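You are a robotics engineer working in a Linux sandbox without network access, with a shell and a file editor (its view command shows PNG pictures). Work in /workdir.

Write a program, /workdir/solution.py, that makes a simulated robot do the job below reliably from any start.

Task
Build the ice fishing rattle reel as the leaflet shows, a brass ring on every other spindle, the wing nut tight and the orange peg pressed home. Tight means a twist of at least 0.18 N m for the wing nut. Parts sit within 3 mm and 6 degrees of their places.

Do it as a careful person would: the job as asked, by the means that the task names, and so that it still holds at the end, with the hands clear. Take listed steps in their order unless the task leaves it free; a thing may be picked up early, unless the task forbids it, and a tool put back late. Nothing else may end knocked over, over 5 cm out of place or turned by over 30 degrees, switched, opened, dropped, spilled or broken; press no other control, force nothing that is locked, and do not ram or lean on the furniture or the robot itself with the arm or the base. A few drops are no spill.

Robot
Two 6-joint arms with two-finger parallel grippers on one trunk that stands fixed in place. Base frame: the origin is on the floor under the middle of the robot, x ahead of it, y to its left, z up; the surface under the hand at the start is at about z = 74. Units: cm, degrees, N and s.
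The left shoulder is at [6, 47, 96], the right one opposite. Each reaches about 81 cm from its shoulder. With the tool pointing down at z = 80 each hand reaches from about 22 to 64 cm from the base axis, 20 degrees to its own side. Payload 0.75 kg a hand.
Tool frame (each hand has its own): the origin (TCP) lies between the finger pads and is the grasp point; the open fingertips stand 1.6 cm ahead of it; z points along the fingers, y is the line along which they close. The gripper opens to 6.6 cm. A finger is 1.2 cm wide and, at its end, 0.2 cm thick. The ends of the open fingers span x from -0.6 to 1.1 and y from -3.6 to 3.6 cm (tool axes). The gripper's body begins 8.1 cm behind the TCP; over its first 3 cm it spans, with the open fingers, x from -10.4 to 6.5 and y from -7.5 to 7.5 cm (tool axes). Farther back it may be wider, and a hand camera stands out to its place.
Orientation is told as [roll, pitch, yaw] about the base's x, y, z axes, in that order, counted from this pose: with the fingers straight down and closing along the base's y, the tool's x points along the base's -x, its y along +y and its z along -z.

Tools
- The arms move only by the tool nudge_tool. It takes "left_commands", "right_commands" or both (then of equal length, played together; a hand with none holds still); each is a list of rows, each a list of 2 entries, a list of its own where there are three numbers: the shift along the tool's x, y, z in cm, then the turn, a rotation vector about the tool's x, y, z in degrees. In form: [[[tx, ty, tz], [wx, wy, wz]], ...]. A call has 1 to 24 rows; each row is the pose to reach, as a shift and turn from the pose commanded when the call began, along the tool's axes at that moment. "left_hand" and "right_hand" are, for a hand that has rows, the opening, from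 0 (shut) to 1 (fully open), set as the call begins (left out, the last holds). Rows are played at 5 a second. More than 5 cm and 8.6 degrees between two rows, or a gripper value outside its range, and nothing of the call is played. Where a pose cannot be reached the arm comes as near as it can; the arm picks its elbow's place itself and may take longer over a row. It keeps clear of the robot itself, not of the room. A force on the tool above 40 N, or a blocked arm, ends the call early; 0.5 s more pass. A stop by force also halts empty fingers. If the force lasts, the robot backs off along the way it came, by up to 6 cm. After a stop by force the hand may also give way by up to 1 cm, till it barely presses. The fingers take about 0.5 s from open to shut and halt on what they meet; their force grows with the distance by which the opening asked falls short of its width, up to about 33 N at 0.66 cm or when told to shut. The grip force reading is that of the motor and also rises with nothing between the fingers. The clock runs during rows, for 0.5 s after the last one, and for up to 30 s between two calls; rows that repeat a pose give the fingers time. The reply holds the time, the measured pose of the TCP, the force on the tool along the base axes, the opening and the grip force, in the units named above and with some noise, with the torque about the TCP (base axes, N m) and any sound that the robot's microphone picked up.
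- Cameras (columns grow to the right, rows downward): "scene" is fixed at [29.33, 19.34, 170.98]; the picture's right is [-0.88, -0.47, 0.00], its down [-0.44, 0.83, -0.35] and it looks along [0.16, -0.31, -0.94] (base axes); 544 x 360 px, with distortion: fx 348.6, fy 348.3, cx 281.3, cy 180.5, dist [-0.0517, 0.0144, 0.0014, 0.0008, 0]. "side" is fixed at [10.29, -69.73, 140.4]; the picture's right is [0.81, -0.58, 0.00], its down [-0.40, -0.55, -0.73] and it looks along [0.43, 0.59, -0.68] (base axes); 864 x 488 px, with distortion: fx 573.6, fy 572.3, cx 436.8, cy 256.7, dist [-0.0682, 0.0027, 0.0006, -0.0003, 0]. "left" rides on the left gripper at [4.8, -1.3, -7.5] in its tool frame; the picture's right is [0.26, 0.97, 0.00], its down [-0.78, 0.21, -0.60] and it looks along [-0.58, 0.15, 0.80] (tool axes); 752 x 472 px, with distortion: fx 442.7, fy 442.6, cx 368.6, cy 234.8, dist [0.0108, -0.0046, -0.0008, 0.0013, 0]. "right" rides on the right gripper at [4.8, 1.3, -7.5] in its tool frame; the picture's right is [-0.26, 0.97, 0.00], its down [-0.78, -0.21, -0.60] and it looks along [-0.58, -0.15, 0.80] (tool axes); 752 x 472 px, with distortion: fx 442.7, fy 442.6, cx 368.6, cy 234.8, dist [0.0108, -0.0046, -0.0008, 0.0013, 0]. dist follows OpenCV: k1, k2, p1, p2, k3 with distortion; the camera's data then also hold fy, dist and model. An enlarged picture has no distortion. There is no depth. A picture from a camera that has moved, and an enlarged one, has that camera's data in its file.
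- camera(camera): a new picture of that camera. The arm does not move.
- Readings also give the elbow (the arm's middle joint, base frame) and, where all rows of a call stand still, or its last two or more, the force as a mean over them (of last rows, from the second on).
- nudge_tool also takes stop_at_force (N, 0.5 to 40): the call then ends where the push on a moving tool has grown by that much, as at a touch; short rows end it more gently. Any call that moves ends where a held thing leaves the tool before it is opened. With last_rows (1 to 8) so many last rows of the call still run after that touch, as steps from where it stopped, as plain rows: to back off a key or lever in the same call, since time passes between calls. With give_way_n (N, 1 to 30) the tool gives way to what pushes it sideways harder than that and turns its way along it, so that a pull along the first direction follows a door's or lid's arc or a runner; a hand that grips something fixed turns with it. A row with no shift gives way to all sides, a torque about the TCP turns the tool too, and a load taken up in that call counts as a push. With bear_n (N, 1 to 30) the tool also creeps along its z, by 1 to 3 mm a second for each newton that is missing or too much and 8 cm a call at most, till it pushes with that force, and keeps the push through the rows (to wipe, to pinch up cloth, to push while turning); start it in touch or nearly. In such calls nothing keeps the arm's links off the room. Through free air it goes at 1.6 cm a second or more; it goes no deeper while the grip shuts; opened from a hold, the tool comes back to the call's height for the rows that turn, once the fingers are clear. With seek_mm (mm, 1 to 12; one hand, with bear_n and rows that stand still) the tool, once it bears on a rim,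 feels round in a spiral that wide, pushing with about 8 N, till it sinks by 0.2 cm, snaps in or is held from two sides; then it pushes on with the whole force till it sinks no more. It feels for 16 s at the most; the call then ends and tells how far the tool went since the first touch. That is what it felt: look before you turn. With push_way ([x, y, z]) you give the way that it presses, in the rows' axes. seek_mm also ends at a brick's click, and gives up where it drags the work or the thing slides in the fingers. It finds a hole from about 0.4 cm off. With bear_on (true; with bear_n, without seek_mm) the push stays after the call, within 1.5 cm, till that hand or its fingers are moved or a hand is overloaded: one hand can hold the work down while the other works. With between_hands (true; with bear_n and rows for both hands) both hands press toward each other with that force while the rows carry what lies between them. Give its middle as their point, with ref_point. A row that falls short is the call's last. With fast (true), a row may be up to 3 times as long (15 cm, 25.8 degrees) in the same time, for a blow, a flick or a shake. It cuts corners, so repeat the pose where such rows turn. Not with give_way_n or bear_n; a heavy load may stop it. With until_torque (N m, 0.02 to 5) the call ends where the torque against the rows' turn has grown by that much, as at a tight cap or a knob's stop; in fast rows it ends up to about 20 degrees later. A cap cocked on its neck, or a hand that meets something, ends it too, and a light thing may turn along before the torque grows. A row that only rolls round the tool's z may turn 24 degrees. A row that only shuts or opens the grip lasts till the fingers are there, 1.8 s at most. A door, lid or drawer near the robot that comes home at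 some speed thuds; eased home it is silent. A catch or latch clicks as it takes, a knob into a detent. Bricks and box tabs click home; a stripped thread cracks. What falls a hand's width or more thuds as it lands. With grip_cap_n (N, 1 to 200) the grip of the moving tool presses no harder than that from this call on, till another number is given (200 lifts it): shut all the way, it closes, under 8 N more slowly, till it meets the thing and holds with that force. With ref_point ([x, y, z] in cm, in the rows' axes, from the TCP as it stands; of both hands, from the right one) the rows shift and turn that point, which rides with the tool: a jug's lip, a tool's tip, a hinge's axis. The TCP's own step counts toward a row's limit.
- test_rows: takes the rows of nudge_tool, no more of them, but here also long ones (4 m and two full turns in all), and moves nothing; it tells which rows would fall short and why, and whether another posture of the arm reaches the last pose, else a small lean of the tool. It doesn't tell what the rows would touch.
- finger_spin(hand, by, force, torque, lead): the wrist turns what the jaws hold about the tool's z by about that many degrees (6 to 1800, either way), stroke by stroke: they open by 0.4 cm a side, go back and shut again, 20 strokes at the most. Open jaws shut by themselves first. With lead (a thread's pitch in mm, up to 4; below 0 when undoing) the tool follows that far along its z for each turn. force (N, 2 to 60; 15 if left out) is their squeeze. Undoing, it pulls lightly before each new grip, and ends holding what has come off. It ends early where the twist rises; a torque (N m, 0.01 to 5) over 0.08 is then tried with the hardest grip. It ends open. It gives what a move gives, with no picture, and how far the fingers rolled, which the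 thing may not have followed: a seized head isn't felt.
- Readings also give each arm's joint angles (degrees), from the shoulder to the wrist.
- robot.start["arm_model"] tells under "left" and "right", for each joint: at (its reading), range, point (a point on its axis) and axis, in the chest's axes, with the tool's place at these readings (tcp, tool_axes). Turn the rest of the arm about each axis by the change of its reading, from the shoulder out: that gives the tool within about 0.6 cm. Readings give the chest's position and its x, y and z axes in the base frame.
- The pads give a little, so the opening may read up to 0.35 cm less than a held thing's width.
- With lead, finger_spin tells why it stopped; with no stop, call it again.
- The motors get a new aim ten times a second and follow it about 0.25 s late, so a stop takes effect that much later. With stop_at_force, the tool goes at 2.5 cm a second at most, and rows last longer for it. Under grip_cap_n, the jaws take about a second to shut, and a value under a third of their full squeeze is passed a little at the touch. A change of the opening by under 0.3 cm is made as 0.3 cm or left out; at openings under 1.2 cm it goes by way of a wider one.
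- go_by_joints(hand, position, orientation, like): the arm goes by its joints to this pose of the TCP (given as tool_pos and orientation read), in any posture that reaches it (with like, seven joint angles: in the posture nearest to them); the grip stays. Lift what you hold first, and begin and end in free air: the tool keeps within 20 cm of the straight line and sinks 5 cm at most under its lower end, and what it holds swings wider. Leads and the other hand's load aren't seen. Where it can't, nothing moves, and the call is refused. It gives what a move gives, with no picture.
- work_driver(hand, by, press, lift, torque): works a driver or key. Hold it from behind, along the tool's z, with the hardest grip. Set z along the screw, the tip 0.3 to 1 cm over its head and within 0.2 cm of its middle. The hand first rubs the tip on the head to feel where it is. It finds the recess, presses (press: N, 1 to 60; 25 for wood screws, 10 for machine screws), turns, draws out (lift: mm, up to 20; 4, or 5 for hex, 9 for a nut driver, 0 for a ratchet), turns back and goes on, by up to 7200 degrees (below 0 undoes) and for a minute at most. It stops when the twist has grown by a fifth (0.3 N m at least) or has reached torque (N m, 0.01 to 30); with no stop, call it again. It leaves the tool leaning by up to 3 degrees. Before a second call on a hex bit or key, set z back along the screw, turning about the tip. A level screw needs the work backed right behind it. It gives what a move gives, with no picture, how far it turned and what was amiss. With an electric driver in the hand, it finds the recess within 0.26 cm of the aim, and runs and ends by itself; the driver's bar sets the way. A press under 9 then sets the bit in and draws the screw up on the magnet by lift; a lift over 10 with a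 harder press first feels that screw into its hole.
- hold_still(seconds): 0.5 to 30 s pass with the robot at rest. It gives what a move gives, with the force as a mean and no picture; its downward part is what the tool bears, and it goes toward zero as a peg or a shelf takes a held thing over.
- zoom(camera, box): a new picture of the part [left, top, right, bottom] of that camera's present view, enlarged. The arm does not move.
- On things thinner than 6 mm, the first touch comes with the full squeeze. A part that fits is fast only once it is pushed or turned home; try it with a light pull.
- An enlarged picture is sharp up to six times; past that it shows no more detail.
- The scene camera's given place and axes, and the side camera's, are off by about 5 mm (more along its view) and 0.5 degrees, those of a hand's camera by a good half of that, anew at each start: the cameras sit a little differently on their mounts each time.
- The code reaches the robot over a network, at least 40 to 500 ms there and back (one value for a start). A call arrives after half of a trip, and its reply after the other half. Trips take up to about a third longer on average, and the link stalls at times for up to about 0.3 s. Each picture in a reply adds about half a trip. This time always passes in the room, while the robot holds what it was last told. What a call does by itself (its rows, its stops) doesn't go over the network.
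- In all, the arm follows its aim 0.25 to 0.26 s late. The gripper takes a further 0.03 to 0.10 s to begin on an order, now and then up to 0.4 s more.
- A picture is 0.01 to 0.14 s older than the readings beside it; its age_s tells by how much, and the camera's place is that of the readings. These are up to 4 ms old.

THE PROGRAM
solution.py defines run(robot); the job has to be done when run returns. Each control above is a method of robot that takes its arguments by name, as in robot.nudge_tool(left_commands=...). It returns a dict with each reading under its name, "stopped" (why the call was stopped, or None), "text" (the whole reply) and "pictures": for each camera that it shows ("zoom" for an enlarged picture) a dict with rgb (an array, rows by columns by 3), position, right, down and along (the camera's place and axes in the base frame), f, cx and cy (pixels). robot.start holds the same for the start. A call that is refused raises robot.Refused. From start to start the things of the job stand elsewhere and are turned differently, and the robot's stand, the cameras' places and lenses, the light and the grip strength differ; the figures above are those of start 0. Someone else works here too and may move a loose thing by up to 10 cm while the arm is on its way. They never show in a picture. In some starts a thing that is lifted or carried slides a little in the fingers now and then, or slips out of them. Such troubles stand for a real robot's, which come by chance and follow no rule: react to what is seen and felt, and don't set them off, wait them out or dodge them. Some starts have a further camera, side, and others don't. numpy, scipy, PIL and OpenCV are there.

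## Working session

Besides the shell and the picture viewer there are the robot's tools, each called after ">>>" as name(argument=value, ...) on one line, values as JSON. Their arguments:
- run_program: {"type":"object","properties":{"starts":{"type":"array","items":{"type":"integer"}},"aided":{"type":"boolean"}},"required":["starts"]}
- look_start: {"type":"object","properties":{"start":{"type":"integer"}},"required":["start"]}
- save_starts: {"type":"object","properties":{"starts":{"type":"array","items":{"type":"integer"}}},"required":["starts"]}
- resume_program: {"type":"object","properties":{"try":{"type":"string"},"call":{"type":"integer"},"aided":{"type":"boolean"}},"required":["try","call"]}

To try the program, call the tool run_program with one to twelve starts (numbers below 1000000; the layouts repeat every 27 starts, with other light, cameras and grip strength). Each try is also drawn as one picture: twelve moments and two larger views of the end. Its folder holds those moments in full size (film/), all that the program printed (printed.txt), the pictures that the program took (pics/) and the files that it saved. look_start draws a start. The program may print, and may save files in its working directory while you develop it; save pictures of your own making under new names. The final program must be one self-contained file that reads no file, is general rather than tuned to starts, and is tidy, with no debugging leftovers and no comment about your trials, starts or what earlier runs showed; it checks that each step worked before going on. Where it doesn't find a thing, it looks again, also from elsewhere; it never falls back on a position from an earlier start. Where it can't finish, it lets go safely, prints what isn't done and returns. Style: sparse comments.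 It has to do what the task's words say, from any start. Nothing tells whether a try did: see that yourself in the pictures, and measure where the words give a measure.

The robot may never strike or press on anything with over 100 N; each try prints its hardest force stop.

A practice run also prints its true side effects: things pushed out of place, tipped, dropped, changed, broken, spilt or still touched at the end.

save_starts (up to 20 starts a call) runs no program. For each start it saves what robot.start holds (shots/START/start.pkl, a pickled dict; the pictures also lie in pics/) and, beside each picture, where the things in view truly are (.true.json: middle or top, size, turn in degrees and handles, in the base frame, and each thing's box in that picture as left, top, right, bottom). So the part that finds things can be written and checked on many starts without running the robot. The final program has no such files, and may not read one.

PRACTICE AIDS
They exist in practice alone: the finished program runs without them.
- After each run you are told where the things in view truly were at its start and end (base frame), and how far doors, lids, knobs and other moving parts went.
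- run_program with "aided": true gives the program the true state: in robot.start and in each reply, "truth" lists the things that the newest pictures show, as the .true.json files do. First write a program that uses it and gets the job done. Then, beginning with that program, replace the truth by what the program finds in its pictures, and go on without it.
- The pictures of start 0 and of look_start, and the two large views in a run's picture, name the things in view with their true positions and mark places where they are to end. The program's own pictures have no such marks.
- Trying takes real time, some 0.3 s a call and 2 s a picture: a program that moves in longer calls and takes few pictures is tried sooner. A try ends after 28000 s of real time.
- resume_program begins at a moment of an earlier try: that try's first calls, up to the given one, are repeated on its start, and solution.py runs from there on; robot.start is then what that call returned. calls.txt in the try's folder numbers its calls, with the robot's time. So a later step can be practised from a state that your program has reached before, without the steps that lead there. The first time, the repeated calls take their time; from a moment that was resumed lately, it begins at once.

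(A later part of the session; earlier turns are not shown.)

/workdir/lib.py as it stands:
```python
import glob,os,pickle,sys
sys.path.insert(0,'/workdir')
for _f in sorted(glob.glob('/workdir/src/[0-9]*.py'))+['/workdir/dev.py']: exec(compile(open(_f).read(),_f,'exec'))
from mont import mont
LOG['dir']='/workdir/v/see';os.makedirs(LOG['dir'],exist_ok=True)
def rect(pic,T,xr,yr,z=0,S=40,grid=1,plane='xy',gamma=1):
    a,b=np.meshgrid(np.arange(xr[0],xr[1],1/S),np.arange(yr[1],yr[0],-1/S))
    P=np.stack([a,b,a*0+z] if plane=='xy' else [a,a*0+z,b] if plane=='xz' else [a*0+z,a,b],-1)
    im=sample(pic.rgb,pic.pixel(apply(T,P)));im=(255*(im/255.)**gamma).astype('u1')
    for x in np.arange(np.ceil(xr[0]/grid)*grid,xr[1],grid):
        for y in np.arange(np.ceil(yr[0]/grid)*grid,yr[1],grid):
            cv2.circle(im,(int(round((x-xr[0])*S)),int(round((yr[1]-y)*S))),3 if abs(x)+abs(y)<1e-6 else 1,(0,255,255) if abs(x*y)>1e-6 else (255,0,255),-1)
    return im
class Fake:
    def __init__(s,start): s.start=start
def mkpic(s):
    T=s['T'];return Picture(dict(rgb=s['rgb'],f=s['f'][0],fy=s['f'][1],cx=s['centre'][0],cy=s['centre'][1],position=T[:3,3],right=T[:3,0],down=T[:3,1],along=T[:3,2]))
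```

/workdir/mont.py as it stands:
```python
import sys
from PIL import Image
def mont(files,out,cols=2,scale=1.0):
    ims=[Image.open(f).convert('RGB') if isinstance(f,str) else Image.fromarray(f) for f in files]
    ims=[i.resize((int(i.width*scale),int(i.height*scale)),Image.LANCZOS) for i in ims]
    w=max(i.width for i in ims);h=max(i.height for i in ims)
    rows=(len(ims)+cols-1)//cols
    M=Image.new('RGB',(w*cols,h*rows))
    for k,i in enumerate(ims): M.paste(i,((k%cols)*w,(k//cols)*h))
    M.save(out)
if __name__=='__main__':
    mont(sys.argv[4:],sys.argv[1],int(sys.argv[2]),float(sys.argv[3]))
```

View /workdir/v/m.png

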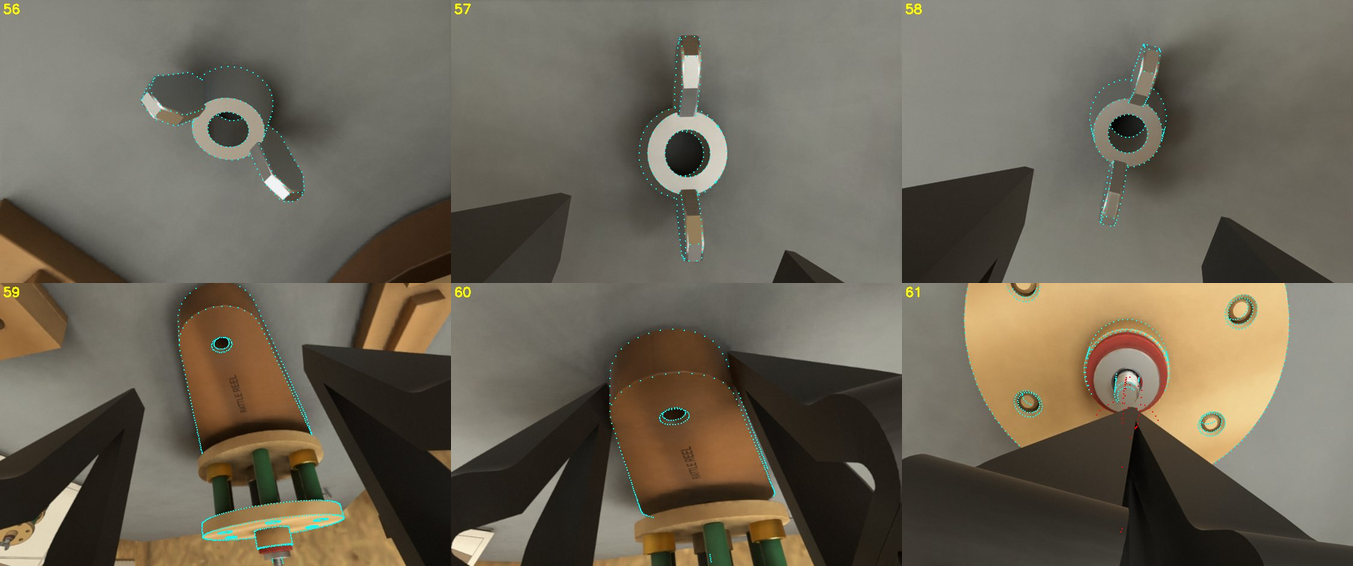

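```bash
cd /workdir && ls && wc -l src/*.py dev.py exp*.py lib.py
```

```text
__pycache__
a1.py
a2.py
dev.py
exp.py
exp_1to9.py
exp_id.py
lay.py
lib.py
m1.py
m2.py
m3.py
m4.py
m5.py
m6.py
m7.py
mfit.py
mk.sh
mont.py
pics
plot.py
runs
s1.py
shots
showlog.py
showmoves.py
solution.py
src
start0
t0.py
t1.py
t2.py
v
  116 src/10_geom.py
  152 src/20_models.py
   55 src/25_parts.py
  121 src/30_vision.py
  133 src/35_filter.py
  189 src/40_arm.py
   53 src/50_bench.py
  104 src/60_plan.py
  108 src/70_moves.py
   93 src/kin0.py
  105 src/vis0.py
   75 dev.py
   54 exp.py
   49 exp_1to9.py
   28 exp_id.py
   17 lib.py
 1452 total
```

```bash
cd /workdir && cat src/10_geom.py src/20_models.py src/25_parts.py
```

```text
"""Builds the rattle reel with both arms, guided by fitting the parts' shapes to the cameras' pictures.

Lengths are in cm and angles in radians; a pose is a 4 x 4 matrix.
"""
import collections
import functools
import itertools

import cv2
import numpy as np
from scipy.spatial import ConvexHull

DEG = np.pi / 180
UP = np.array([0., 0., 1.])
TABLE = 74.0


class Trouble(Exception):
    """A step did not work out."""


# ---------------------------------------------------------------- geometry

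def expm(v):
    return cv2.Rodrigues(np.asarray(v, float))[0]


def logm(R):
    v = np.array([R[2, 1] - R[1, 2], R[0, 2] - R[2, 0], R[1, 0] - R[0, 1]]) / 2
    s = np.linalg.norm(v)
    angle = np.arctan2(s, (np.trace(R) - 1) / 2)
    return v * angle / max(s, 1e-12) if angle < 3 else cv2.Rodrigues(np.array(R))[0].ravel()


def ry(a):
    c, s = np.cos(a), np.sin(a)
    return np.array([[c, 0, s], [0, 1, 0], [-s, 0, c]])


def rz(a):
    c, s = np.cos(a), np.sin(a)
    return np.array([[c, -s, 0], [s, c, 0], [0, 0, 1]])


def pose(p=(0, 0, 0), R=None):
    T = np.eye(4)
    T[:3, 3] = p
    if R is not None:
        T[:3, :3] = R
    return T


def inv(T):
    return pose(-T[:3, :3].T @ T[:3, 3], T[:3, :3].T)


def apply(T, P):
    return np.asarray(P, float) @ T[:3, :3].T + T[:3, 3]


def bump(T, x):
    return T @ pose(x[:3], expm(x[3:6]))


def offset(A, B):
    """The x for which bump(A, x) is B."""
    D = inv(A) @ B
    return np.r_[D[:3, 3], logm(D[:3, :3])]


def shifted(T, d):
    return pose(T[:3, 3] + d, T[:3, :3])


def unit(v):
    return v / (np.linalg.norm(v, axis=-1, keepdims=True) + 1e-12)


def turn_onto(a, b):
    w = np.cross(unit(a), unit(b))
    return expm(unit(w) * np.arctan2(np.linalg.norm(w), unit(a) @ unit(b)))


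def wrap(a, period=2 * np.pi):
    return (a + period / 2) % period - period / 2


def bearing(v):
    return np.arctan2(v[1], v[0])


def heading(a):
    return np.array([np.cos(a), np.sin(a), 0.])


def lean(T):
    return np.arccos(np.clip(T[2, 2], -1, 1))


def yaw_of(T):
    return bearing((turn_onto(T[:3, 2], UP) @ T[:3, :3])[:, 0])


def upright(x, y, z, yaw=0.):
    return pose((x, y, z), rz(yaw))


def spaced(a, b, step):
    return np.linspace(a, b, int(np.ceil(np.linalg.norm(np.subtract(b, a)) / step)) + 1)


def facing(azimuth, tilt):
    """Tool axes: fingers down, then tipped forward by tilt toward the azimuth."""
    return rz(azimuth) @ ry(np.pi - tilt)


# ---------------------------------------------------------------- shapes

class Lathe:
    """A turned solid about z: outer and inner profile as (radius, height), and six holes on a circle."""

    def __init__(self, outer, inner=None, holes=None):
        self.outer = np.array(outer, float)
        self.inner = None if inner is None else np.array(inner, float)
        self.holes = None if holes is None else np.array(holes, float)
        self.radius, self.low, self.high = self.outer[:, 0].max(), self.outer[0, 1], self.outer[-1, 1]
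        circles = [(0, 0, r, z) for r, z in list(outer) + list(inner or [])]
        circles += [(x, y, r, z) for x, y, _ in HOLES for r, z in holes or []]
        P, D = [], []
        for x, y, r, z in circles:
            a = np.linspace(0, 2 * np.pi, int(18 + 26 * r), endpoint=False)
            P.append(np.c_[x + r * np.cos(a), y + r * np.sin(a), z + 0 * a])
            D.append(np.c_[-np.sin(a), np.cos(a), 0 * a])
        self.creases = np.vstack(P), np.vstack(D)
        profile = np.vstack([spaced(a, b, .6)[1:] for a, b in zip(self.outer[:-1], self.outer[1:])] + [outer[0]])
        self.skin = np.array([r * heading(a) + z * UP for r, z in profile for a in spaced(0, 2 * np.pi, .55 / r)[1:]])

    def inside(self, P, e=.012):
        z, r = P[..., 2], np.hypot(P[..., 0], P[..., 1])
        rs, zs = self.outer.T
        m = (z > self.low + e) & (z < self.high - e)
        m &= r < np.minimum(np.interp(z + e, zs, rs), np.interp(z - e, zs, rs)) - e
        if self.inner is not None:
            m &= r > np.interp(z, self.inner[:, 1], self.inner[:, 0]) + e
        if self.holes is not None:
            a = wrap(np.arctan2(P[..., 1], P[..., 0]), np.pi / 3)
            m &= np.hypot(r * np.cos(a) - CAGE, r * np.sin(a)) > np.interp(z, self.holes[:, 1], self.holes[:, 0]) + e
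        return m

    def hides(self, P, eye):
        d = eye - P + 1e-9
        a, b = (d[:, :2] ** 2).sum(1), (P[:, :2] * d[:, :2]).sum(1)
        root = np.sqrt(np.maximum(b * b - a * ((P[:, :2] ** 2).sum(1) - self.radius ** 2), 0))
        u, v = (self.low - P[:, 2]) / d[:, 2], (self.high - P[:, 2]) / d[:, 2]
        t0 = np.maximum(np.maximum((-b - root) / a, np.minimum(u, v)), 0)
        t1 = np.minimum(np.minimum((-b + root) / a, np.maximum(u, v)), 1)
        hit = t1 > t0
        if hit.any():
            t = t0[hit, None] + (t1 - t0)[hit, None] * RAY_STEPS
            hit[hit] = self.inside(P[hit, None] + d[hit, None] * t[..., None]).any(1)
        return hit

    def edges(self, eye):
        P, D = [self.creases[0]], [self.creases[1]]
        for (r0, z0), (r1, z1) in zip(self.outer[:-1], self.outer[1:]):
            c = (r0 + (r1 - r0) * (eye[2] - z0) / (z1 - z0)) / (np.hypot(eye[0], eye[1]) + 1e-9)
            if z1 - z0 < .19 or abs(c) >= 1:
                continue
            t = np.linspace(.1, .9, int(2 + 6 * (z1 - z0)))[:, None]
            for side in (1, -1):
                h = heading(bearing(eye) + side * np.arccos(c))
                a, b = r0 * h + z0 * UP, r1 * h + z1 * UP
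                P.append(a + t * (b - a))
                D.append(0 * t + unit(b - a))
        return np.vstack(P), np.vstack(D)


class Block:
    """The convex hull of some corners."""

    def __init__(self, corners, density=3., slack=.012):
        self.corners, self.slack = np.array(corners, float), slack
        hull = ConvexHull(self.corners)
        self.planes = np.unique(hull.equations.round(6), axis=0)
        P, D, N = [], [], []
        for i, (face, others) in enumerate(zip(hull.simplices, hull.neighbors)):
            for k, j in enumerate(others):
                normals = hull.equations[[i, j], :3]
                if j > i and normals[0] @ normals[1] < .9995:
                    a, b = self.corners[np.delete(face, k)]
                    n = int(np.ceil(np.linalg.norm(b - a) * density))
                    P += [a + (b - a) * (m + .5) / n for m in range(n)]
                    D += [unit(b - a)] * n
                    N += [normals] * n
        self.points, self.ways, self.normals = np.array(P), np.array(D), np.array(N)
        self.sharp = (self.normals[:, 0] * self.normals[:, 1]).sum(1) < .8
        low, high = self.corners.min(0), self.corners.max(0)
        top = np.array(list(itertools.product(spaced(low[0], high[0], .8), spaced(low[1], high[1], .8), high[2:])))
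        self.skin = np.vstack([self.points[::max(1, int(density / 1.5))], top[self.distance(top) < .01]])

    def distance(self, P):
        return (P @ self.planes[:, :3].T + self.planes[:, 3]).max(-1)

    def hides(self, P, eye):
        depth = P @ self.planes[:, :3].T + self.planes[:, 3] + self.slack
        rate = (eye - P) @ self.planes[:, :3].T + 1e-12
        t = -depth / rate
        return np.where(rate < 0, t, 0).max(1).clip(0) < np.where(rate > 0, t, 1).min(1).clip(max=1)

    def edges(self, eye):
        front = np.einsum('ijk,ik->ij', self.normals, eye - self.points) > 0
        use = (front[:, 0] != front[:, 1]) | (self.sharp & front[:, 0])
        return self.points[use], self.ways[use]


class Pit:
    """The mouth of a blind hole: it shows an edge and hides nothing."""
    skin = np.zeros((0, 3))

    def __init__(self, circles):
        self.creases = Lathe(circles).creases

    def hides(self, P, eye):
        return np.zeros(len(P), bool)

    def edges(self, eye):
        return self.creases


class Group:
    """Several shapes, each at its pose."""

    def __init__(self, *members):
        self.members = [m if isinstance(m, tuple) else (m, np.eye(4)) for m in members]

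    def skin(self):
        return np.vstack([apply(T, shape.skin) for shape, T in self.members])

    def hides(self, P, eye):
        hidden = np.zeros(len(P), bool)
        for shape, T in self.members:
            back = inv(T)
            hidden |= shape.hides(apply(back, P), apply(back, eye))
        return hidden

    def edges(self, eye):
        found = [(shape.edges(apply(inv(T), eye)), T) for shape, T in self.members]
        return np.vstack([apply(T, e[0]) for e, T in found]), np.vstack([e[1] @ T[:3, :3].T for e, T in found])


def box(xs, ys, zs):
    return Block(list(itertools.product(xs, ys, zs)))


def bore(r, h, c, way=1):
    return [(r + way * c, 0), (r, c), (r, h - c), (r + way * c, h)]


def tube(outer, inner, h, c_outer, c_inner):
    return Lathe(bore(outer, h, c_outer, -1), bore(inner, h, c_inner))


RAY_STEPS = np.r_[np.geomspace(.005, .1, 7), np.linspace(.16, .98, 13)]
CAGE = 4.4
HOLES = [CAGE * heading(k * np.pi / 3) for k in range(6)]


def section(xs, ys, z):
    return list(itertools.product(xs, ys, [z]))


FULL_OPENING = 6.6
FINGERTIP = np.array([.27, 0, 1.6])
FINGER = Block(section((-.23, .77), (0, .2), 1.6) + section((-1.92, 1.76), (.48, 2.3), -3.3), 5)
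KNUCKLE = Block(section((-1.92, 1.76), (.48, 2.3), -3.3) + section((-2.7, 2.9), (.6, 2.7), -4.6)
                + section((-2.7, 2.9), (.7, 2.7), -5.8) + section((-2, 2), (.8, 2.7), -7.3))
HOUSING = [box((-2, 2.1), (-7.5, 7.5), (-9.8, -7.2)), box((2, 6.5), (-2.4, 2.4), (-9.4, -7)),
           box((-4.2, 3.2), (-4, 4), (-23, -8.3)),
           Block([(x, y, z) for y in (-2.7, 2.7)
                  for x, z in ((-10.3, -9.1), (-11.5, -11.6), (-7.5, -13.7), (-4, -11), (-4, -13.3))])]


def jaws(width, shapes=(FINGER, KNUCKLE)):
    return [(shape, pose((0, s * width / 2, 0), np.diag([1, s, 1]))) for s in (1, -1) for shape in shapes]


def at_height(z):
    return pose((0, 0, z))


TAIL = 14.8
BOARD = Block([x * heading(0) + r * heading(a) + z * UP for x, r, n in ((0, 5.5, 48), (15, 2.2, 18))
               for a in np.arange(n) * 2 * np.pi / n for z in (.22, 2)], 2.5, slack=.15)
AXLE = Lathe([(.39, 2), (.39, 11.25), (.4, 12.85), (.3, 13)])
SOCKET = Pit([(.415, 1.88), (.535, 2)])
BASE = Group(BOARD, AXLE, (SOCKET, pose((TAIL, 0, 0))))
SPACER = tube(1.1, .44, 1.2, .05, .1)
DISC = Lathe([(6, 0), (6, 1), (1.5, 1.001), (1.5, 2.35), (1.45, 2.4)], bore(.44, 2.4, .1), bore(.44, 1, .12))
SLEEVE = tube(1.3, .44, 3.15, .05, .1)
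SPINDLE = Lathe([(.25, 0), (.4, .15), (.4, .899), (.6, .9), (.7, 1), (.7, 5.4), (.6, 5.5), (.4, 5.501), (.4, 6.25),
                 (.25, 6.4)])
RING = tube(1.15, .82, 1.2, .05, .08)
WASHER = tube(1.4, .44, .4, .04, .06)
COLLAR = tube(1.1, .44, .5, .04, .08)
WING = [(.84, .16), (1.2, .2), (1.91, 1.12), (1.96, 1.7), (1.61, 1.98), (1.11, 1.75), (.65, 1)]
NUT = Group(Lathe([(.9, 0), (.765, 1.02)], [(.435, 0), (.435, 1.02)]),
            *[Block([(s * x, y, z) for x, z in WING for y in (-.16, .16)], 6) for s in (1, -1)])
PEG = Lathe([(.27, 0), (.4, .16), (.4, 1.399), (.8, 1.4), (.8, 3.6), (.4, 4), (.4, 4.4), (.8, 4.8), (.8, 5.1),
             (.63, 5.25)])
RACK = box((-6, 6), (-4, 4), (0, 2.2))
TRAY = Group(box((-1.85, 8.15), (-2.2, 2.2), (0, 1.2)), box((-1.65, 6.15), (-.67, .67), (1.2, 2)),
             box((8.15, 12.15), (-2.2, 2.2), (0, 2.8)))

# grip: how high above the part's foot the fingertips take it; period: the turn after which it looks the same
Kind = collections.namedtuple('Kind', 'name shape width grip period', defaults=(0, 0, 0))
KINDS = {k.name: k for k in (
    Kind('reel arm', BASE, .8, 6.5, 2 * np.pi), Kind('spacer', SPACER, 2.2, .1), Kind('disc', DISC, 3, 1.15, np.pi / 3),
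    Kind('sleeve', SLEEVE, 2.6, 1.2), Kind('spindle', SPINDLE, 1.4, 3.5), Kind('ring', RING, 2.3, .1),
    Kind('washer', WASHER, 2.8, -.35), Kind('collar', COLLAR, 2.2, -.35), Kind('wing nut', NUT, 1.7, .15, np.pi),
    Kind('peg', PEG, 1.6, 2.8), Kind('rack', RACK, period=np.pi), Kind('tray', TRAY, period=2 * np.pi))}
```

```bash
cd /workdir && cat src/30_vision.py src/35_filter.py
```

```text
# ---------------------------------------------------------------- pictures

class Picture:
    def __init__(self, data):
        self.rgb = np.ascontiguousarray(data['rgb'])
        self.size = np.array(self.rgb.shape[1::-1])
        self.f = np.array([data['f'], data.get('fy', data['f'])])
        self.centre = np.array([data['cx'], data['cy']])
        self.dist = data.get('dist')
        u, _, v = np.linalg.svd(np.array([data['right'], data['down'], data['along']]).T)
        self.T = pose(data['position'], u @ v)
        self.tone = cv2.GaussianBlur(20 * np.sqrt(self.rgb.astype('f4') + 8), (0, 0), .7)

    def pixel(self, P):
        """Pixels of points given in the camera's frame."""
        u = P[..., :2] / np.maximum(P[..., 2:], .1)
        if self.dist is not None:
            k, x, y = self.dist, u[..., 0], u[..., 1]
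            r = np.minimum(x * x + y * y, 2)
            g = 1 + r * (k[0] + r * (k[1] + r * k[4]))
            u = np.stack([x * g + 2 * k[2] * x * y + k[3] * (r + 2 * x * x),
                          y * g + k[2] * (r + 2 * y * y) + 2 * k[3] * x * y], -1)
        return u * self.f + self.centre

    def shows(self, uv, margin=0):
        return ((uv >= margin) & (uv <= self.size - 1 - margin)).all(-1)

    def outline(self, shape, T, cover):
        """The edge points of a shape at T that are in sight, and their directions."""
        eye = inv(T)[:3, 3]
        P, D = shape.edges(eye)
        C = apply(T, P)
        use = self.shows(self.pixel(C), 4) & (C[:, 2] > 1)
        use[use] = ~shape.hides(P[use], eye)
        use[use] = ~cover.hides(C[use], np.zeros(3))
        return P[use], D[use]

    def trace(self, T, P, D):
        uv = self.pixel(apply(T, P))
        along = unit(self.pixel(apply(T, P + .01 * D)) - uv)
        return uv, np.c_[-along[:, 1], along[:, 0]]

    def crossings(self, uv, across, reach):
        """Offset and strength of the picture's edges along each point's normal."""
        steps = np.arange(-reach - 2, reach + 3)
        line = uv[:, None] + across[:, None] * steps[:, None]
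        along = np.c_[across[:, 1], -across[:, 0]][:, None]
        profile = sum(sample(self.tone, line + k * along) for k in (-3, -1.5, 0, 1.5, 3)) / 5
        slope = np.linalg.norm(profile[:, 2:] - profile[:, :-2], axis=2) / 3.5
        a, b, c = slope[:, :-2], slope[:, 1:-1], slope[:, 2:]
        peak = (b > a) & (b >= c)
        return steps[2:-2] + np.where(peak, .5 * (a - c) / np.minimum(a - 2 * b + c, -1e-6), 0), b * peak

    def floor(self):
        """The edge strength that grain alone gives."""
        grain = self.tone[2::4, 2:] - self.tone[2::4, :-2]
        return .35 + .45 * np.percentile(np.linalg.norm(grain, axis=2), 35)

    def search(self, shape, guesses, cover, reach):
        """Slides the outline of each guess over the picture; gives (guess, pose), the best on its edges first."""
        step = int(np.clip(self.f[0] / guesses[0][2, 3] / 22, 1, 5))
        small = cv2.GaussianBlur(cv2.resize(self.tone, None, fx=1 / step, fy=1 / step,
                                            interpolation=cv2.INTER_AREA), (0, 0), .8)
        gx, gy = cv2.Sobel(small, -1, 1, 0) / 8, cv2.Sobel(small, -1, 0, 1) / 8
        slopes = [np.linalg.norm(gx * np.cos(a) + gy * np.sin(a), axis=2) for a in np.arange(8) * np.pi / 8]
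        slopes = [np.sqrt(np.minimum(s, 12)) for s in slopes]
        r = int(reach / step) + 1
        maps = [np.pad(slopes[k] - .6 * slopes[(k + 4) % 8], r + 2) for k in range(8)]
        found = []
        for n, T in enumerate(guesses):
            P, D = self.outline(shape, T, cover)
            if len(P) < 12:
                continue
            uv, across = self.trace(T, P[::1 + len(P) // 300], D[::1 + len(P) // 300])
            ways = np.round(np.arctan2(across[:, 1], across[:, 0]) / np.pi * 8).astype(int) % 8
            spots = np.round((uv + .5) / step + 1.5).astype(int)
            score = sum(maps[k][v:v + 2 * r + 1, u:u + 2 * r + 1] for (u, v), k in zip(spots, ways)) / len(uv)
            for _ in range(2):
                v, u = np.unravel_index(score.argmax(), score.shape)
                ray = apply(T, P.mean(0))
                goal = ray / ray[2] + np.r_[np.array([u - r, v - r]) * step / self.f, 0]
                found.append((score[v, u], n, pose(R=turn_onto(ray, goal)) @ T))
                score[max(v - 4, 0):v + 5, max(u - 4, 0):u + 5] = -9
        return [f[1:] for f in sorted(found, key=lambda f: -f[0])]

    def fit(self, shape, T, expected, spread, cover):
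        """Draws the outline onto the picture's edges, starting at T, under a prior of covariance spread.

        Gives the pose, the information that the edges hold about it, and the share of the outline that was met.
        """
        prior, floor = np.linalg.inv(spread), self.floor()
        coarse = np.clip(self.f[0] / T[2, 3] * .09, 3, 12)
        for n, gate in enumerate(np.r_[np.geomspace(coarse, 1.1, 7), 1, 1]):
            if n in (0, 2, 5):
                P, D = self.outline(shape, T, cover)
                if len(P) < 12:
                    return T, np.zeros((6, 6)), 0.
            uv, across = self.trace(T, P, D)
            C = apply(T, P)
            g = across * self.f / C[:, 2:]
            g = np.c_[g, -(g * C[:, :2]).sum(1) / C[:, 2]] @ T[:3, :3]
            J = np.c_[g, np.cross(P, g)]
            where, strength = self.crossings(uv, across, int(2 * gate + 2))
            worth = np.sqrt(np.clip(strength - floor, 0, 10) / 10)
            rows, x, pull = np.arange(len(P)), np.zeros(6), offset(T, expected)
            for _ in range(4):
                weights = worth * np.exp(-.5 * ((where - (J @ x)[:, None]) / gate) ** 2)
                best = weights.argmax(1)
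                w = weights[rows, best] * min(.7, 20 / len(P))
                info = J.T @ (J * w[:, None])
                x = np.linalg.solve(info + prior, J.T @ (w * where[rows, best]) + prior @ pull)
            T = bump(T, x)
        met = (np.abs(where - (J @ x)[:, None]) < 1.2) & (strength > 1.5 * floor)
        return T, info, met.any(1).mean()


def sample(image, uv):
    uv = uv.astype('f4')
    return cv2.remap(image, uv[..., 0], uv[..., 1], cv2.INTER_LINEAR, borderMode=cv2.BORDER_REPLICATE)


# ---------------------------------------------------------------- where things are

def spread(across, up, tilt, turn):
    return np.array([across, across, up, tilt * DEG, tilt * DEG, turn * DEG])


class Filter:
    """A Kalman filter over the errors of all frames: arms, cameras and things."""
    NOISE = np.diag(spread(.012, .012, .05, .05) ** 2)

    def __init__(self):
        self.x, self.P = np.zeros(0), np.zeros((0, 0))

    def add(self, count):
        self.x, self.P = np.pad(self.x, (0, count)), np.pad(self.P, (0, count))
        return np.arange(len(self.x) - count, len(self.x))

    def forget(self, slots):
        self.x[slots] = self.P[slots] = self.P[:, slots] = 0

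    def loosen(self, slots, by):
        self.P[slots, slots] += np.square(by)

    def predict(self, camera, thing):
        """The thing's pose from the camera, its Jacobian and its covariance."""
        T = inv(camera.at()) @ thing.at()
        H = np.zeros((6, len(self.x)))
        for i in set(camera.chain()) ^ set(thing.chain()):
            self.x[i] += 1e-5
            H[:, i] = offset(T, inv(camera.at()) @ thing.at()) / 1e-5
            self.x[i] -= 1e-5
        return T, H, H @ self.P @ H.T + self.NOISE

    def update(self, camera, thing, seen, info):
        before = self.x.copy()
        for _ in range(2):
            T, H, S = self.predict(camera, thing)
            gain = self.P @ H.T @ np.linalg.inv(S)
            self.x = before + gain @ (offset(T, seen) + H @ (self.x - before))
        self.P = self.P - gain @ (S - np.linalg.inv(np.linalg.inv(S) + info)) @ gain.T


class Frame:
    """A pose on a parent frame, with an error in the filter."""

    def __init__(self, belief, parent, T, doubt):
        self.belief, self.slots = belief, belief.add(6)
        self.put(parent, T, doubt)

    def put(self, parent, T, doubt, lie=np.eye(4)):
        self.parent, self.base, self.lie = parent, T, lie
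        self.belief.forget(self.slots)
        self.loosen(doubt)

    def loosen(self, doubt):
        self.belief.loosen(self.slots, doubt)

    def local(self):
        x = self.belief.x[self.slots]
        return self.base @ pose(x[:3], expm([x[3], x[4], 0]) @ rz(x[5])) @ self.lie

    def at(self):
        return self.local() if self.parent is None else self.parent.at() @ self.local()

    def chain(self):
        return list(self.slots) + ([] if self.parent is None else self.parent.chain())


class Seat:
    """A place on a thing."""

    def __init__(self, parent, T):
        self.parent, self.T = parent, T

    def local(self):
        return self.T

    def at(self):
        return self.parent.at() @ self.T

    def place(self):
        return self.at()[:3, 3]


class Thing(Frame):
    def __init__(self, belief, kind, parent, T, doubt):
        super().__init__(belief, parent, T, doubt)
        self.kind, self.name, self.shape, self.period = kind, kind.name, kind.shape, kind.period

    def place(self):
        return self.at()[:3, 3]


def sight(picture, camera, thing, cover, least=.5):
    """Looks for the thing where the filter allows it to be; if it is there, the filter takes it in."""
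    belief, shape, turn = thing.belief, thing.shape, thing.slots[5]
    T, _, S = belief.predict(camera, thing)
    middle = apply(T, shape.skin.mean(0))
    if middle[2] < 1:
        return False
    view = turn_onto(middle, UP) @ T[:3, :3]
    *across, deep = np.sqrt(np.diag(view @ S[:3, :3] @ view.T))
    size, distance = np.ptp(shape.skin, axis=0).max() / 2, np.linalg.norm(middle)
    turn_doubt = min(2.5 * np.sqrt(belief.P[turn, turn]), thing.period / 2)
    turns = spaced(-turn_doubt, turn_doubt, .4 / size) if turn_doubt * size > .2 else [0.]
    scale_doubt = 2 * deep / distance
    scales = spaced(1 - scale_doubt, 1 + scale_doubt, .2 / size) if scale_doubt * size > .15 else [1.]
    was, guesses = belief.x[turn], []
    for a in turns:
        belief.x[turn] = was + a
        G = inv(camera.at()) @ thing.at()
        guesses += [(was + a, shifted(G, (k - 1) * middle)) for k in scales]
    reach = (3.5 * max(across) + .15) * picture.f[0] / distance
    best = (least, None)
    for k, start in picture.search(shape, [G for _, G in guesses], cover, reach)[:4]:
        belief.x[turn] = guesses[k][0]
        T, _, S = belief.predict(camera, thing)
        seen, info, share = picture.fit(shape, start, T, S, cover)
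        miss = offset(T, seen)
        odd = miss @ np.linalg.solve(S, miss)
        TRACE('cand', thing, picture, seen, cover, share, odd)
        if share - .005 * odd > best[0]:
            best = (share - .005 * odd, (belief.x[turn], seen, info, share, odd, miss))
    if best[1] is None:
        belief.x[turn] = was
        TRACE('miss', thing, picture, T, cover, 0, 0)
        return False
    belief.x[turn], seen, info = best[1][:3]
    TRACE('seen', thing, picture, seen, cover, *best[1][3:], camera=camera, info=info)
    belief.update(camera, thing, seen, info)
    return True
```

```bash
cd /workdir && cat src/40_arm.py src/50_bench.py
```

```text
# ---------------------------------------------------------------- arms

UPPER_ARM, FOREARM, WRIST, BEND = 30.58, 30.0, 19.97, 11.23 * DEG
LOWEST = np.array([-120, -60, 20, -150, 14, -168]) * DEG
HIGHEST = np.array([120, 68, 150, 150, 120, 168]) * DEG
FINGERS_DOWN = np.diag([-1., 1, -1])


def forward(q):
    """The tool's pose from the shoulder."""
    turn = rz(q[0])
    fore = turn @ ry(q[1] + q[2])
    R = fore @ rz(q[3]) @ ry(q[4]) @ rz(q[5])
    return pose(turn @ ry(q[1] + BEND)[:, 2] * UPPER_ARM + fore[:, 2] * FOREARM + R[:, 2] * WRIST, R)


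def backward(T):
    w = T[:3, 3] - WRIST * T[:3, 2]
    d, line = np.linalg.norm(w), np.arctan2(np.hypot(w[0], w[1]), w[2])
    a = np.arccos(np.clip((UPPER_ARM ** 2 + d * d - FOREARM ** 2) / (2 * UPPER_ARM * d), -1, 1))
    b = np.arccos(np.clip((FOREARM ** 2 + d * d - UPPER_ARM ** 2) / (2 * FOREARM * d), -1, 1))
    M = (rz(bearing(w)) @ ry(line + b)).T @ T[:3, :3]
    return np.array([bearing(w), line - a - BEND, a + b + BEND, np.arctan2(M[1, 2], M[0, 2]),
                     np.arccos(np.clip(M[2, 2], -1, 1)), np.arctan2(M[2, 1], -M[2, 0])])


def loads(q):
    """Gravity's torque on each joint, roughly from -1 to 1."""
    upper, s, c = np.sin(q[1] + BEND), np.sin(q[1] + q[2]), np.cos(q[1] + q[2])
    hand = s * np.cos(q[4]) + c * np.cos(q[3]) * np.sin(q[4])
    return np.array([0, .55 * upper + .35 * s + .1 * hand, .78 * s + .22 * hand, -s * np.sin(q[3]) * np.sin(q[4]),
                     c * np.sin(q[4]) + s * np.cos(q[3]) * np.cos(q[4]), 0])


def margin(q):
    """How far a posture is from the joints' limits, a stretched elbow and a straight wrist."""
    return min((q - LOWEST).min(), (HIGHEST - q).min(), q[2] - 36 * DEG)


class Arm:
    """One arm. q is what its joints read; at() is where the tool truly is, as far as the filter knows."""
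    DOUBT = np.r_[np.array([1, 1, 1, 2, 2, 2, .6, .6, .8, .8]) * DEG, .2, .12, .08, .2]
    SAG = np.array([0, 1.45, .62, .4, .2, 0]) * DEG
    PLAY = np.array([[.12, .35, .35, .24, .22, .25], [0, .65, 0, 0, 0, 0]]) * DEG
    STIFFNESS = np.array([8000, 8000, 8000, 1000, 1000, 1000])

    def __init__(self, robot, side, belief):
        self.robot, self.side, self.belief = robot, side, belief
        self.sign = 1 if side == 'left' else -1
        self.shoulder = np.array([6., 47 * self.sign, 96])
        self.slots = belief.add(len(self.DOUBT))
        belief.loosen(self.slots, self.DOUBT)
        self.trim = np.zeros((2, 6))
        self.take(robot.start)
        self.aim = None
        self.first = Picture(robot.start['pictures'][side])
        self.mount = inv(self.read) @ self.first.T
        self.camera = Frame(belief, self, self.mount, spread(.2, .45, .25, .25))
        self.load = None

    def take(self, reply):
        roll, pitch, yaw = np.array(reply[self.side + '_orientation']) * DEG
        self.read = pose(reply[self.side + '_tool_pos'], rz(yaw) @ ry(pitch) @ expm([roll, 0, 0]) @ FINGERS_DOWN)
        self.q = backward(shifted(self.read, -self.shoulder))
        self.width, self.reply = reply[self.side + '_width'], reply

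    def error(self, q):
        x = self.belief.x[self.slots]
        return x[:6] + np.r_[0, x[6:10], 0] * loads(q)

    def root(self):
        return self.shoulder + self.belief.x[self.slots[10]] * UP

    def at(self, q=None):
        q = self.q if q is None else q
        return shifted(forward(q + self.error(q)), self.root()) @ pose(self.belief.x[self.slots[11:]])

    def chain(self):
        return list(self.slots)

    def joints(self, T):
        q = backward(shifted(T @ pose(-self.belief.x[self.slots[11:]]), -self.root()))
        return q - self.error(q - self.error(q))

    def picture(self, box=None):
        if box is None:
            picture = Picture(self.robot.camera(camera=self.side)['pictures'][self.side])
        else:
            picture = Picture(self.robot.zoom(camera=self.side, box=box)['pictures']['zoom'])
        self.q = backward(shifted(picture.T @ inv(self.mount), -self.shoulder))
        return picture

    def anchor(self):
        """Rows count from the commanded pose; this makes that pose known again."""
        self.aim = shifted(forward(self.q + self.lead(self.q, 0)), self.shoulder)
        M = self.aim[:3, :3] @ FINGERS_DOWN
        angles = np.array([np.arctan2(M[2, 1], M[2, 2]), -np.arcsin(M[2, 0]), bearing(M[:, 0])]) / DEG
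        self.take(self.robot.go_by_joints(hand=self.side, position=self.aim[:3, 3].tolist(),
                                          orientation=angles.tolist(), like=list(self.reply[self.side + '_joint angles'])))

    def play(self, aims, opening=None, **options):
        """Commands these joint angles, one after another; tells why the arm stopped early, if it did."""
        poses = [self.aim]
        for q in aims:
            step = offset(poses[-1], shifted(forward(q), self.shoulder))
            n = int(max(np.linalg.norm(step[:3]) / 4.9, np.linalg.norm(step[3:]) / (8.4 * DEG))) + 1
            poses += [bump(poses[-1], step * k / n) for k in range(1, n + 1)]
        if opening is not None:
            options[self.side + '_hand'] = float(np.clip(opening / FULL_OPENING, 0, 1))
        for i in range(1, len(poses), 24):
            rows = [offset(self.aim, T) for T in poses[i:i + 24]]
            options[self.side + '_commands'] = [[x[:3].tolist(), (x[3:] / DEG).tolist()] for x in rows]
            self.take(self.robot.nudge_tool(**options))
            self.aim = poses[i + len(rows) - 1]
            if self.reply['stopped']:
                self.aim = None
                return self.reply['stopped']

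    def lead(self, q, way):
        """How far the command must be ahead of joints that move this way, against weight and friction."""
        load = loads(q)
        return self.trim[0] - self.SAG * load + way * (self.PLAY[0] + self.PLAY[1] * np.abs(load) + self.trim[1])

    def follow(self, path, opening=None, free=True, extra=0., **options):
        """Goes along a path of joint readings and eases into its end."""
        if self.aim is None:
            self.anchor()
        way, aims, mark, q0 = np.zeros(6), [], self.q, self.q
        before = path[-2] if len(path) > 1 else self.q
        if np.abs(path[-1] - before).max() > DEG:
            path = path[:-1] + [before + k * (path[-1] - before) for k in (.6, .9, 1)]
        for q in path:
            moved = np.abs(q - mark) > np.array([.03, .05, .06, .1, .1, .15]) * DEG
            way, mark = np.where(moved, np.sign(q - mark), way), np.where(moved, q, mark)
            aims.append(q + self.lead(q, way))
        aims = list(np.array(aims) + extra)
        stopped = self.play(aims + aims[-1:], opening, **options)
        short = path[-1] - self.q
        TRACE('move', self, q0, path, aims[-1], way, free, stopped)
        if free and not stopped:
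            if np.abs(short).max() > 2.5 * DEG:
                self.aim = None
            else:
                self.trim += .12 * np.clip(short, -.5 * DEG, .5 * DEG) * [np.abs(way), .5 * way]
        return stopped

    def jacobian(self, point):
        return np.array([apply(self.at(self.q + d), point) - apply(self.at(), point) for d in np.eye(6) * 1e-4]).T / 1e-4

    def line(self, start, goal, step):
        """Joint readings along a straight line of the tool."""
        x = offset(start, goal)
        n = int(max(np.linalg.norm(x[:3]) / step, np.linalg.norm(x[3:]) / (2.2 * step * DEG))) + 1
        return [self.joints(bump(start, x * k / n)) for k in range(1, n + 1)]

    def glide(self, goal, step=1.5, **options):
        return self.follow(self.line(self.at(), goal, step), **options)

    def grip(self, opening, rows=3, **options):
        if self.aim is None:
            self.anchor()
        return self.play([backward(shifted(self.aim, -self.shoulder))] * rows, opening, **options)

    def roll(self, angle, step, opening=None, wait=0, **options):
        """Turns the last joint alone, after some rows of rest for the fingers."""
        if self.aim is None:
            self.anchor()
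        turns = [0.] * wait + list(spaced(0, angle, step)[1:])
        if opening is not None:
            options[self.side + '_hand'] = opening / FULL_OPENING
        options[self.side + '_commands'] = [[[0, 0, 0], [0, 0, a / DEG]] for a in turns]
        self.take(self.robot.nudge_tool(**options))
        self.aim = None if self.reply['stopped'] else self.aim @ pose(R=rz(angle))
        return self.reply['stopped']

    def arc(self, q0, q1, floor):
        """Joint readings from one posture to another, raised where the fingertips would dip under the floor."""
        A, B = self.at(q0), self.at(q1)
        n = int(max(np.abs(q1 - q0).max() / (6 * DEG), np.linalg.norm(A[:3, 3] - B[:3, 3]) / 3.5)) + 1
        path = []
        for k in range(1, n):
            q = q0 + (q1 - q0) * k / n
            for _ in range(3):
                tip = apply(self.at(q), FINGERTIP) - self.shoulder
                q[1] -= max(floor - self.shoulder[2] - tip[2], 0) / max(np.hypot(tip[0], tip[1]), 20)
            path.append(q)
        return path + [q1]


# ---------------------------------------------------------------- the bench and what is on it

class Bench:
    def __init__(self, robot):
        self.robot, self.belief = robot, Filter()
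        self.arms = [Arm(robot, side, self.belief) for side in ('left', 'right')]
        self.things, self.leaflet, self.busy = [], None, None

    def add(self, name, parent, T, doubt):
        self.things.append(Thing(self.belief, KINDS[name], parent, T, doubt))
        return self.things[-1]

    def cover(self, camera, but=None):
        """All that may hide a thing from a camera, in that camera's frame."""
        solids = [(t.shape, t.at()) for t in self.things if t is not but]
        solids += [(shape, arm.at() @ T) for arm in self.arms for shape, T in jaws(arm.width)]
        solids += [(shape, arm.at()) for arm in self.arms if arm.camera is not camera for shape in HOUSING]
        back = inv(camera.at())
        return Group(*[(shape, back @ T) for shape, T in solids])

    def find_fingers(self, arm, picture):
        """The fingers in the picture tell how the camera sits on the hand."""
        tips = Thing(self.belief, Kind('fingers', Group(*jaws(arm.width, [FINGER]))), arm, np.eye(4), np.zeros(6))
        return sight(picture, arm.camera, tips, Group(*[(s, inv(arm.camera.local()) @ T)
                                                       for s, T in jaws(arm.width, [KNUCKLE])]), .3)

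    def snapshot(self, arm, things):
        """A picture of the hand's camera, enlarged as far as these things are sure to stay in it."""
        spots = []
        for thing in things:
            T, _, S = self.belief.predict(arm.camera, thing)
            P = apply(T, thing.shape.skin)
            room = (3 * np.sqrt(np.linalg.eigvalsh(S[:3, :3])[1]) + .4) * arm.first.f[0] / P[:, 2:].clip(4)
            spots += [arm.first.pixel(P) - room, arm.first.pixel(P) + room]
        size = arm.first.size
        low, high = np.vstack(spots).min(0).clip(0, size), np.vstack(spots).max(0).clip(0, size)
        half = size * max(((high - low) / size).max(), .25) / 2
        if half[0] > .42 * size[0]:
            return arm.picture()
        middle = np.clip((low + high) / 2, half, size - half)
        return arm.picture([int(v) for v in np.r_[middle - half, middle + half]])

    def see(self, arm, *things, least=.5):
        picture = self.snapshot(arm, things)
        return [sight(picture, arm.camera, t, self.cover(arm.camera, t), least) for t in things]


def viewpoint(target, azimuth, tilt, distance, angle=23 * DEG):
    """The tool's pose at which its camera has the target at this distance, just beyond the fingertips."""
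    R = facing(azimuth, tilt)
    return pose(target - R @ [4.8 - distance * np.sin(angle), 0, distance * np.cos(angle) - 7.5], R)
```

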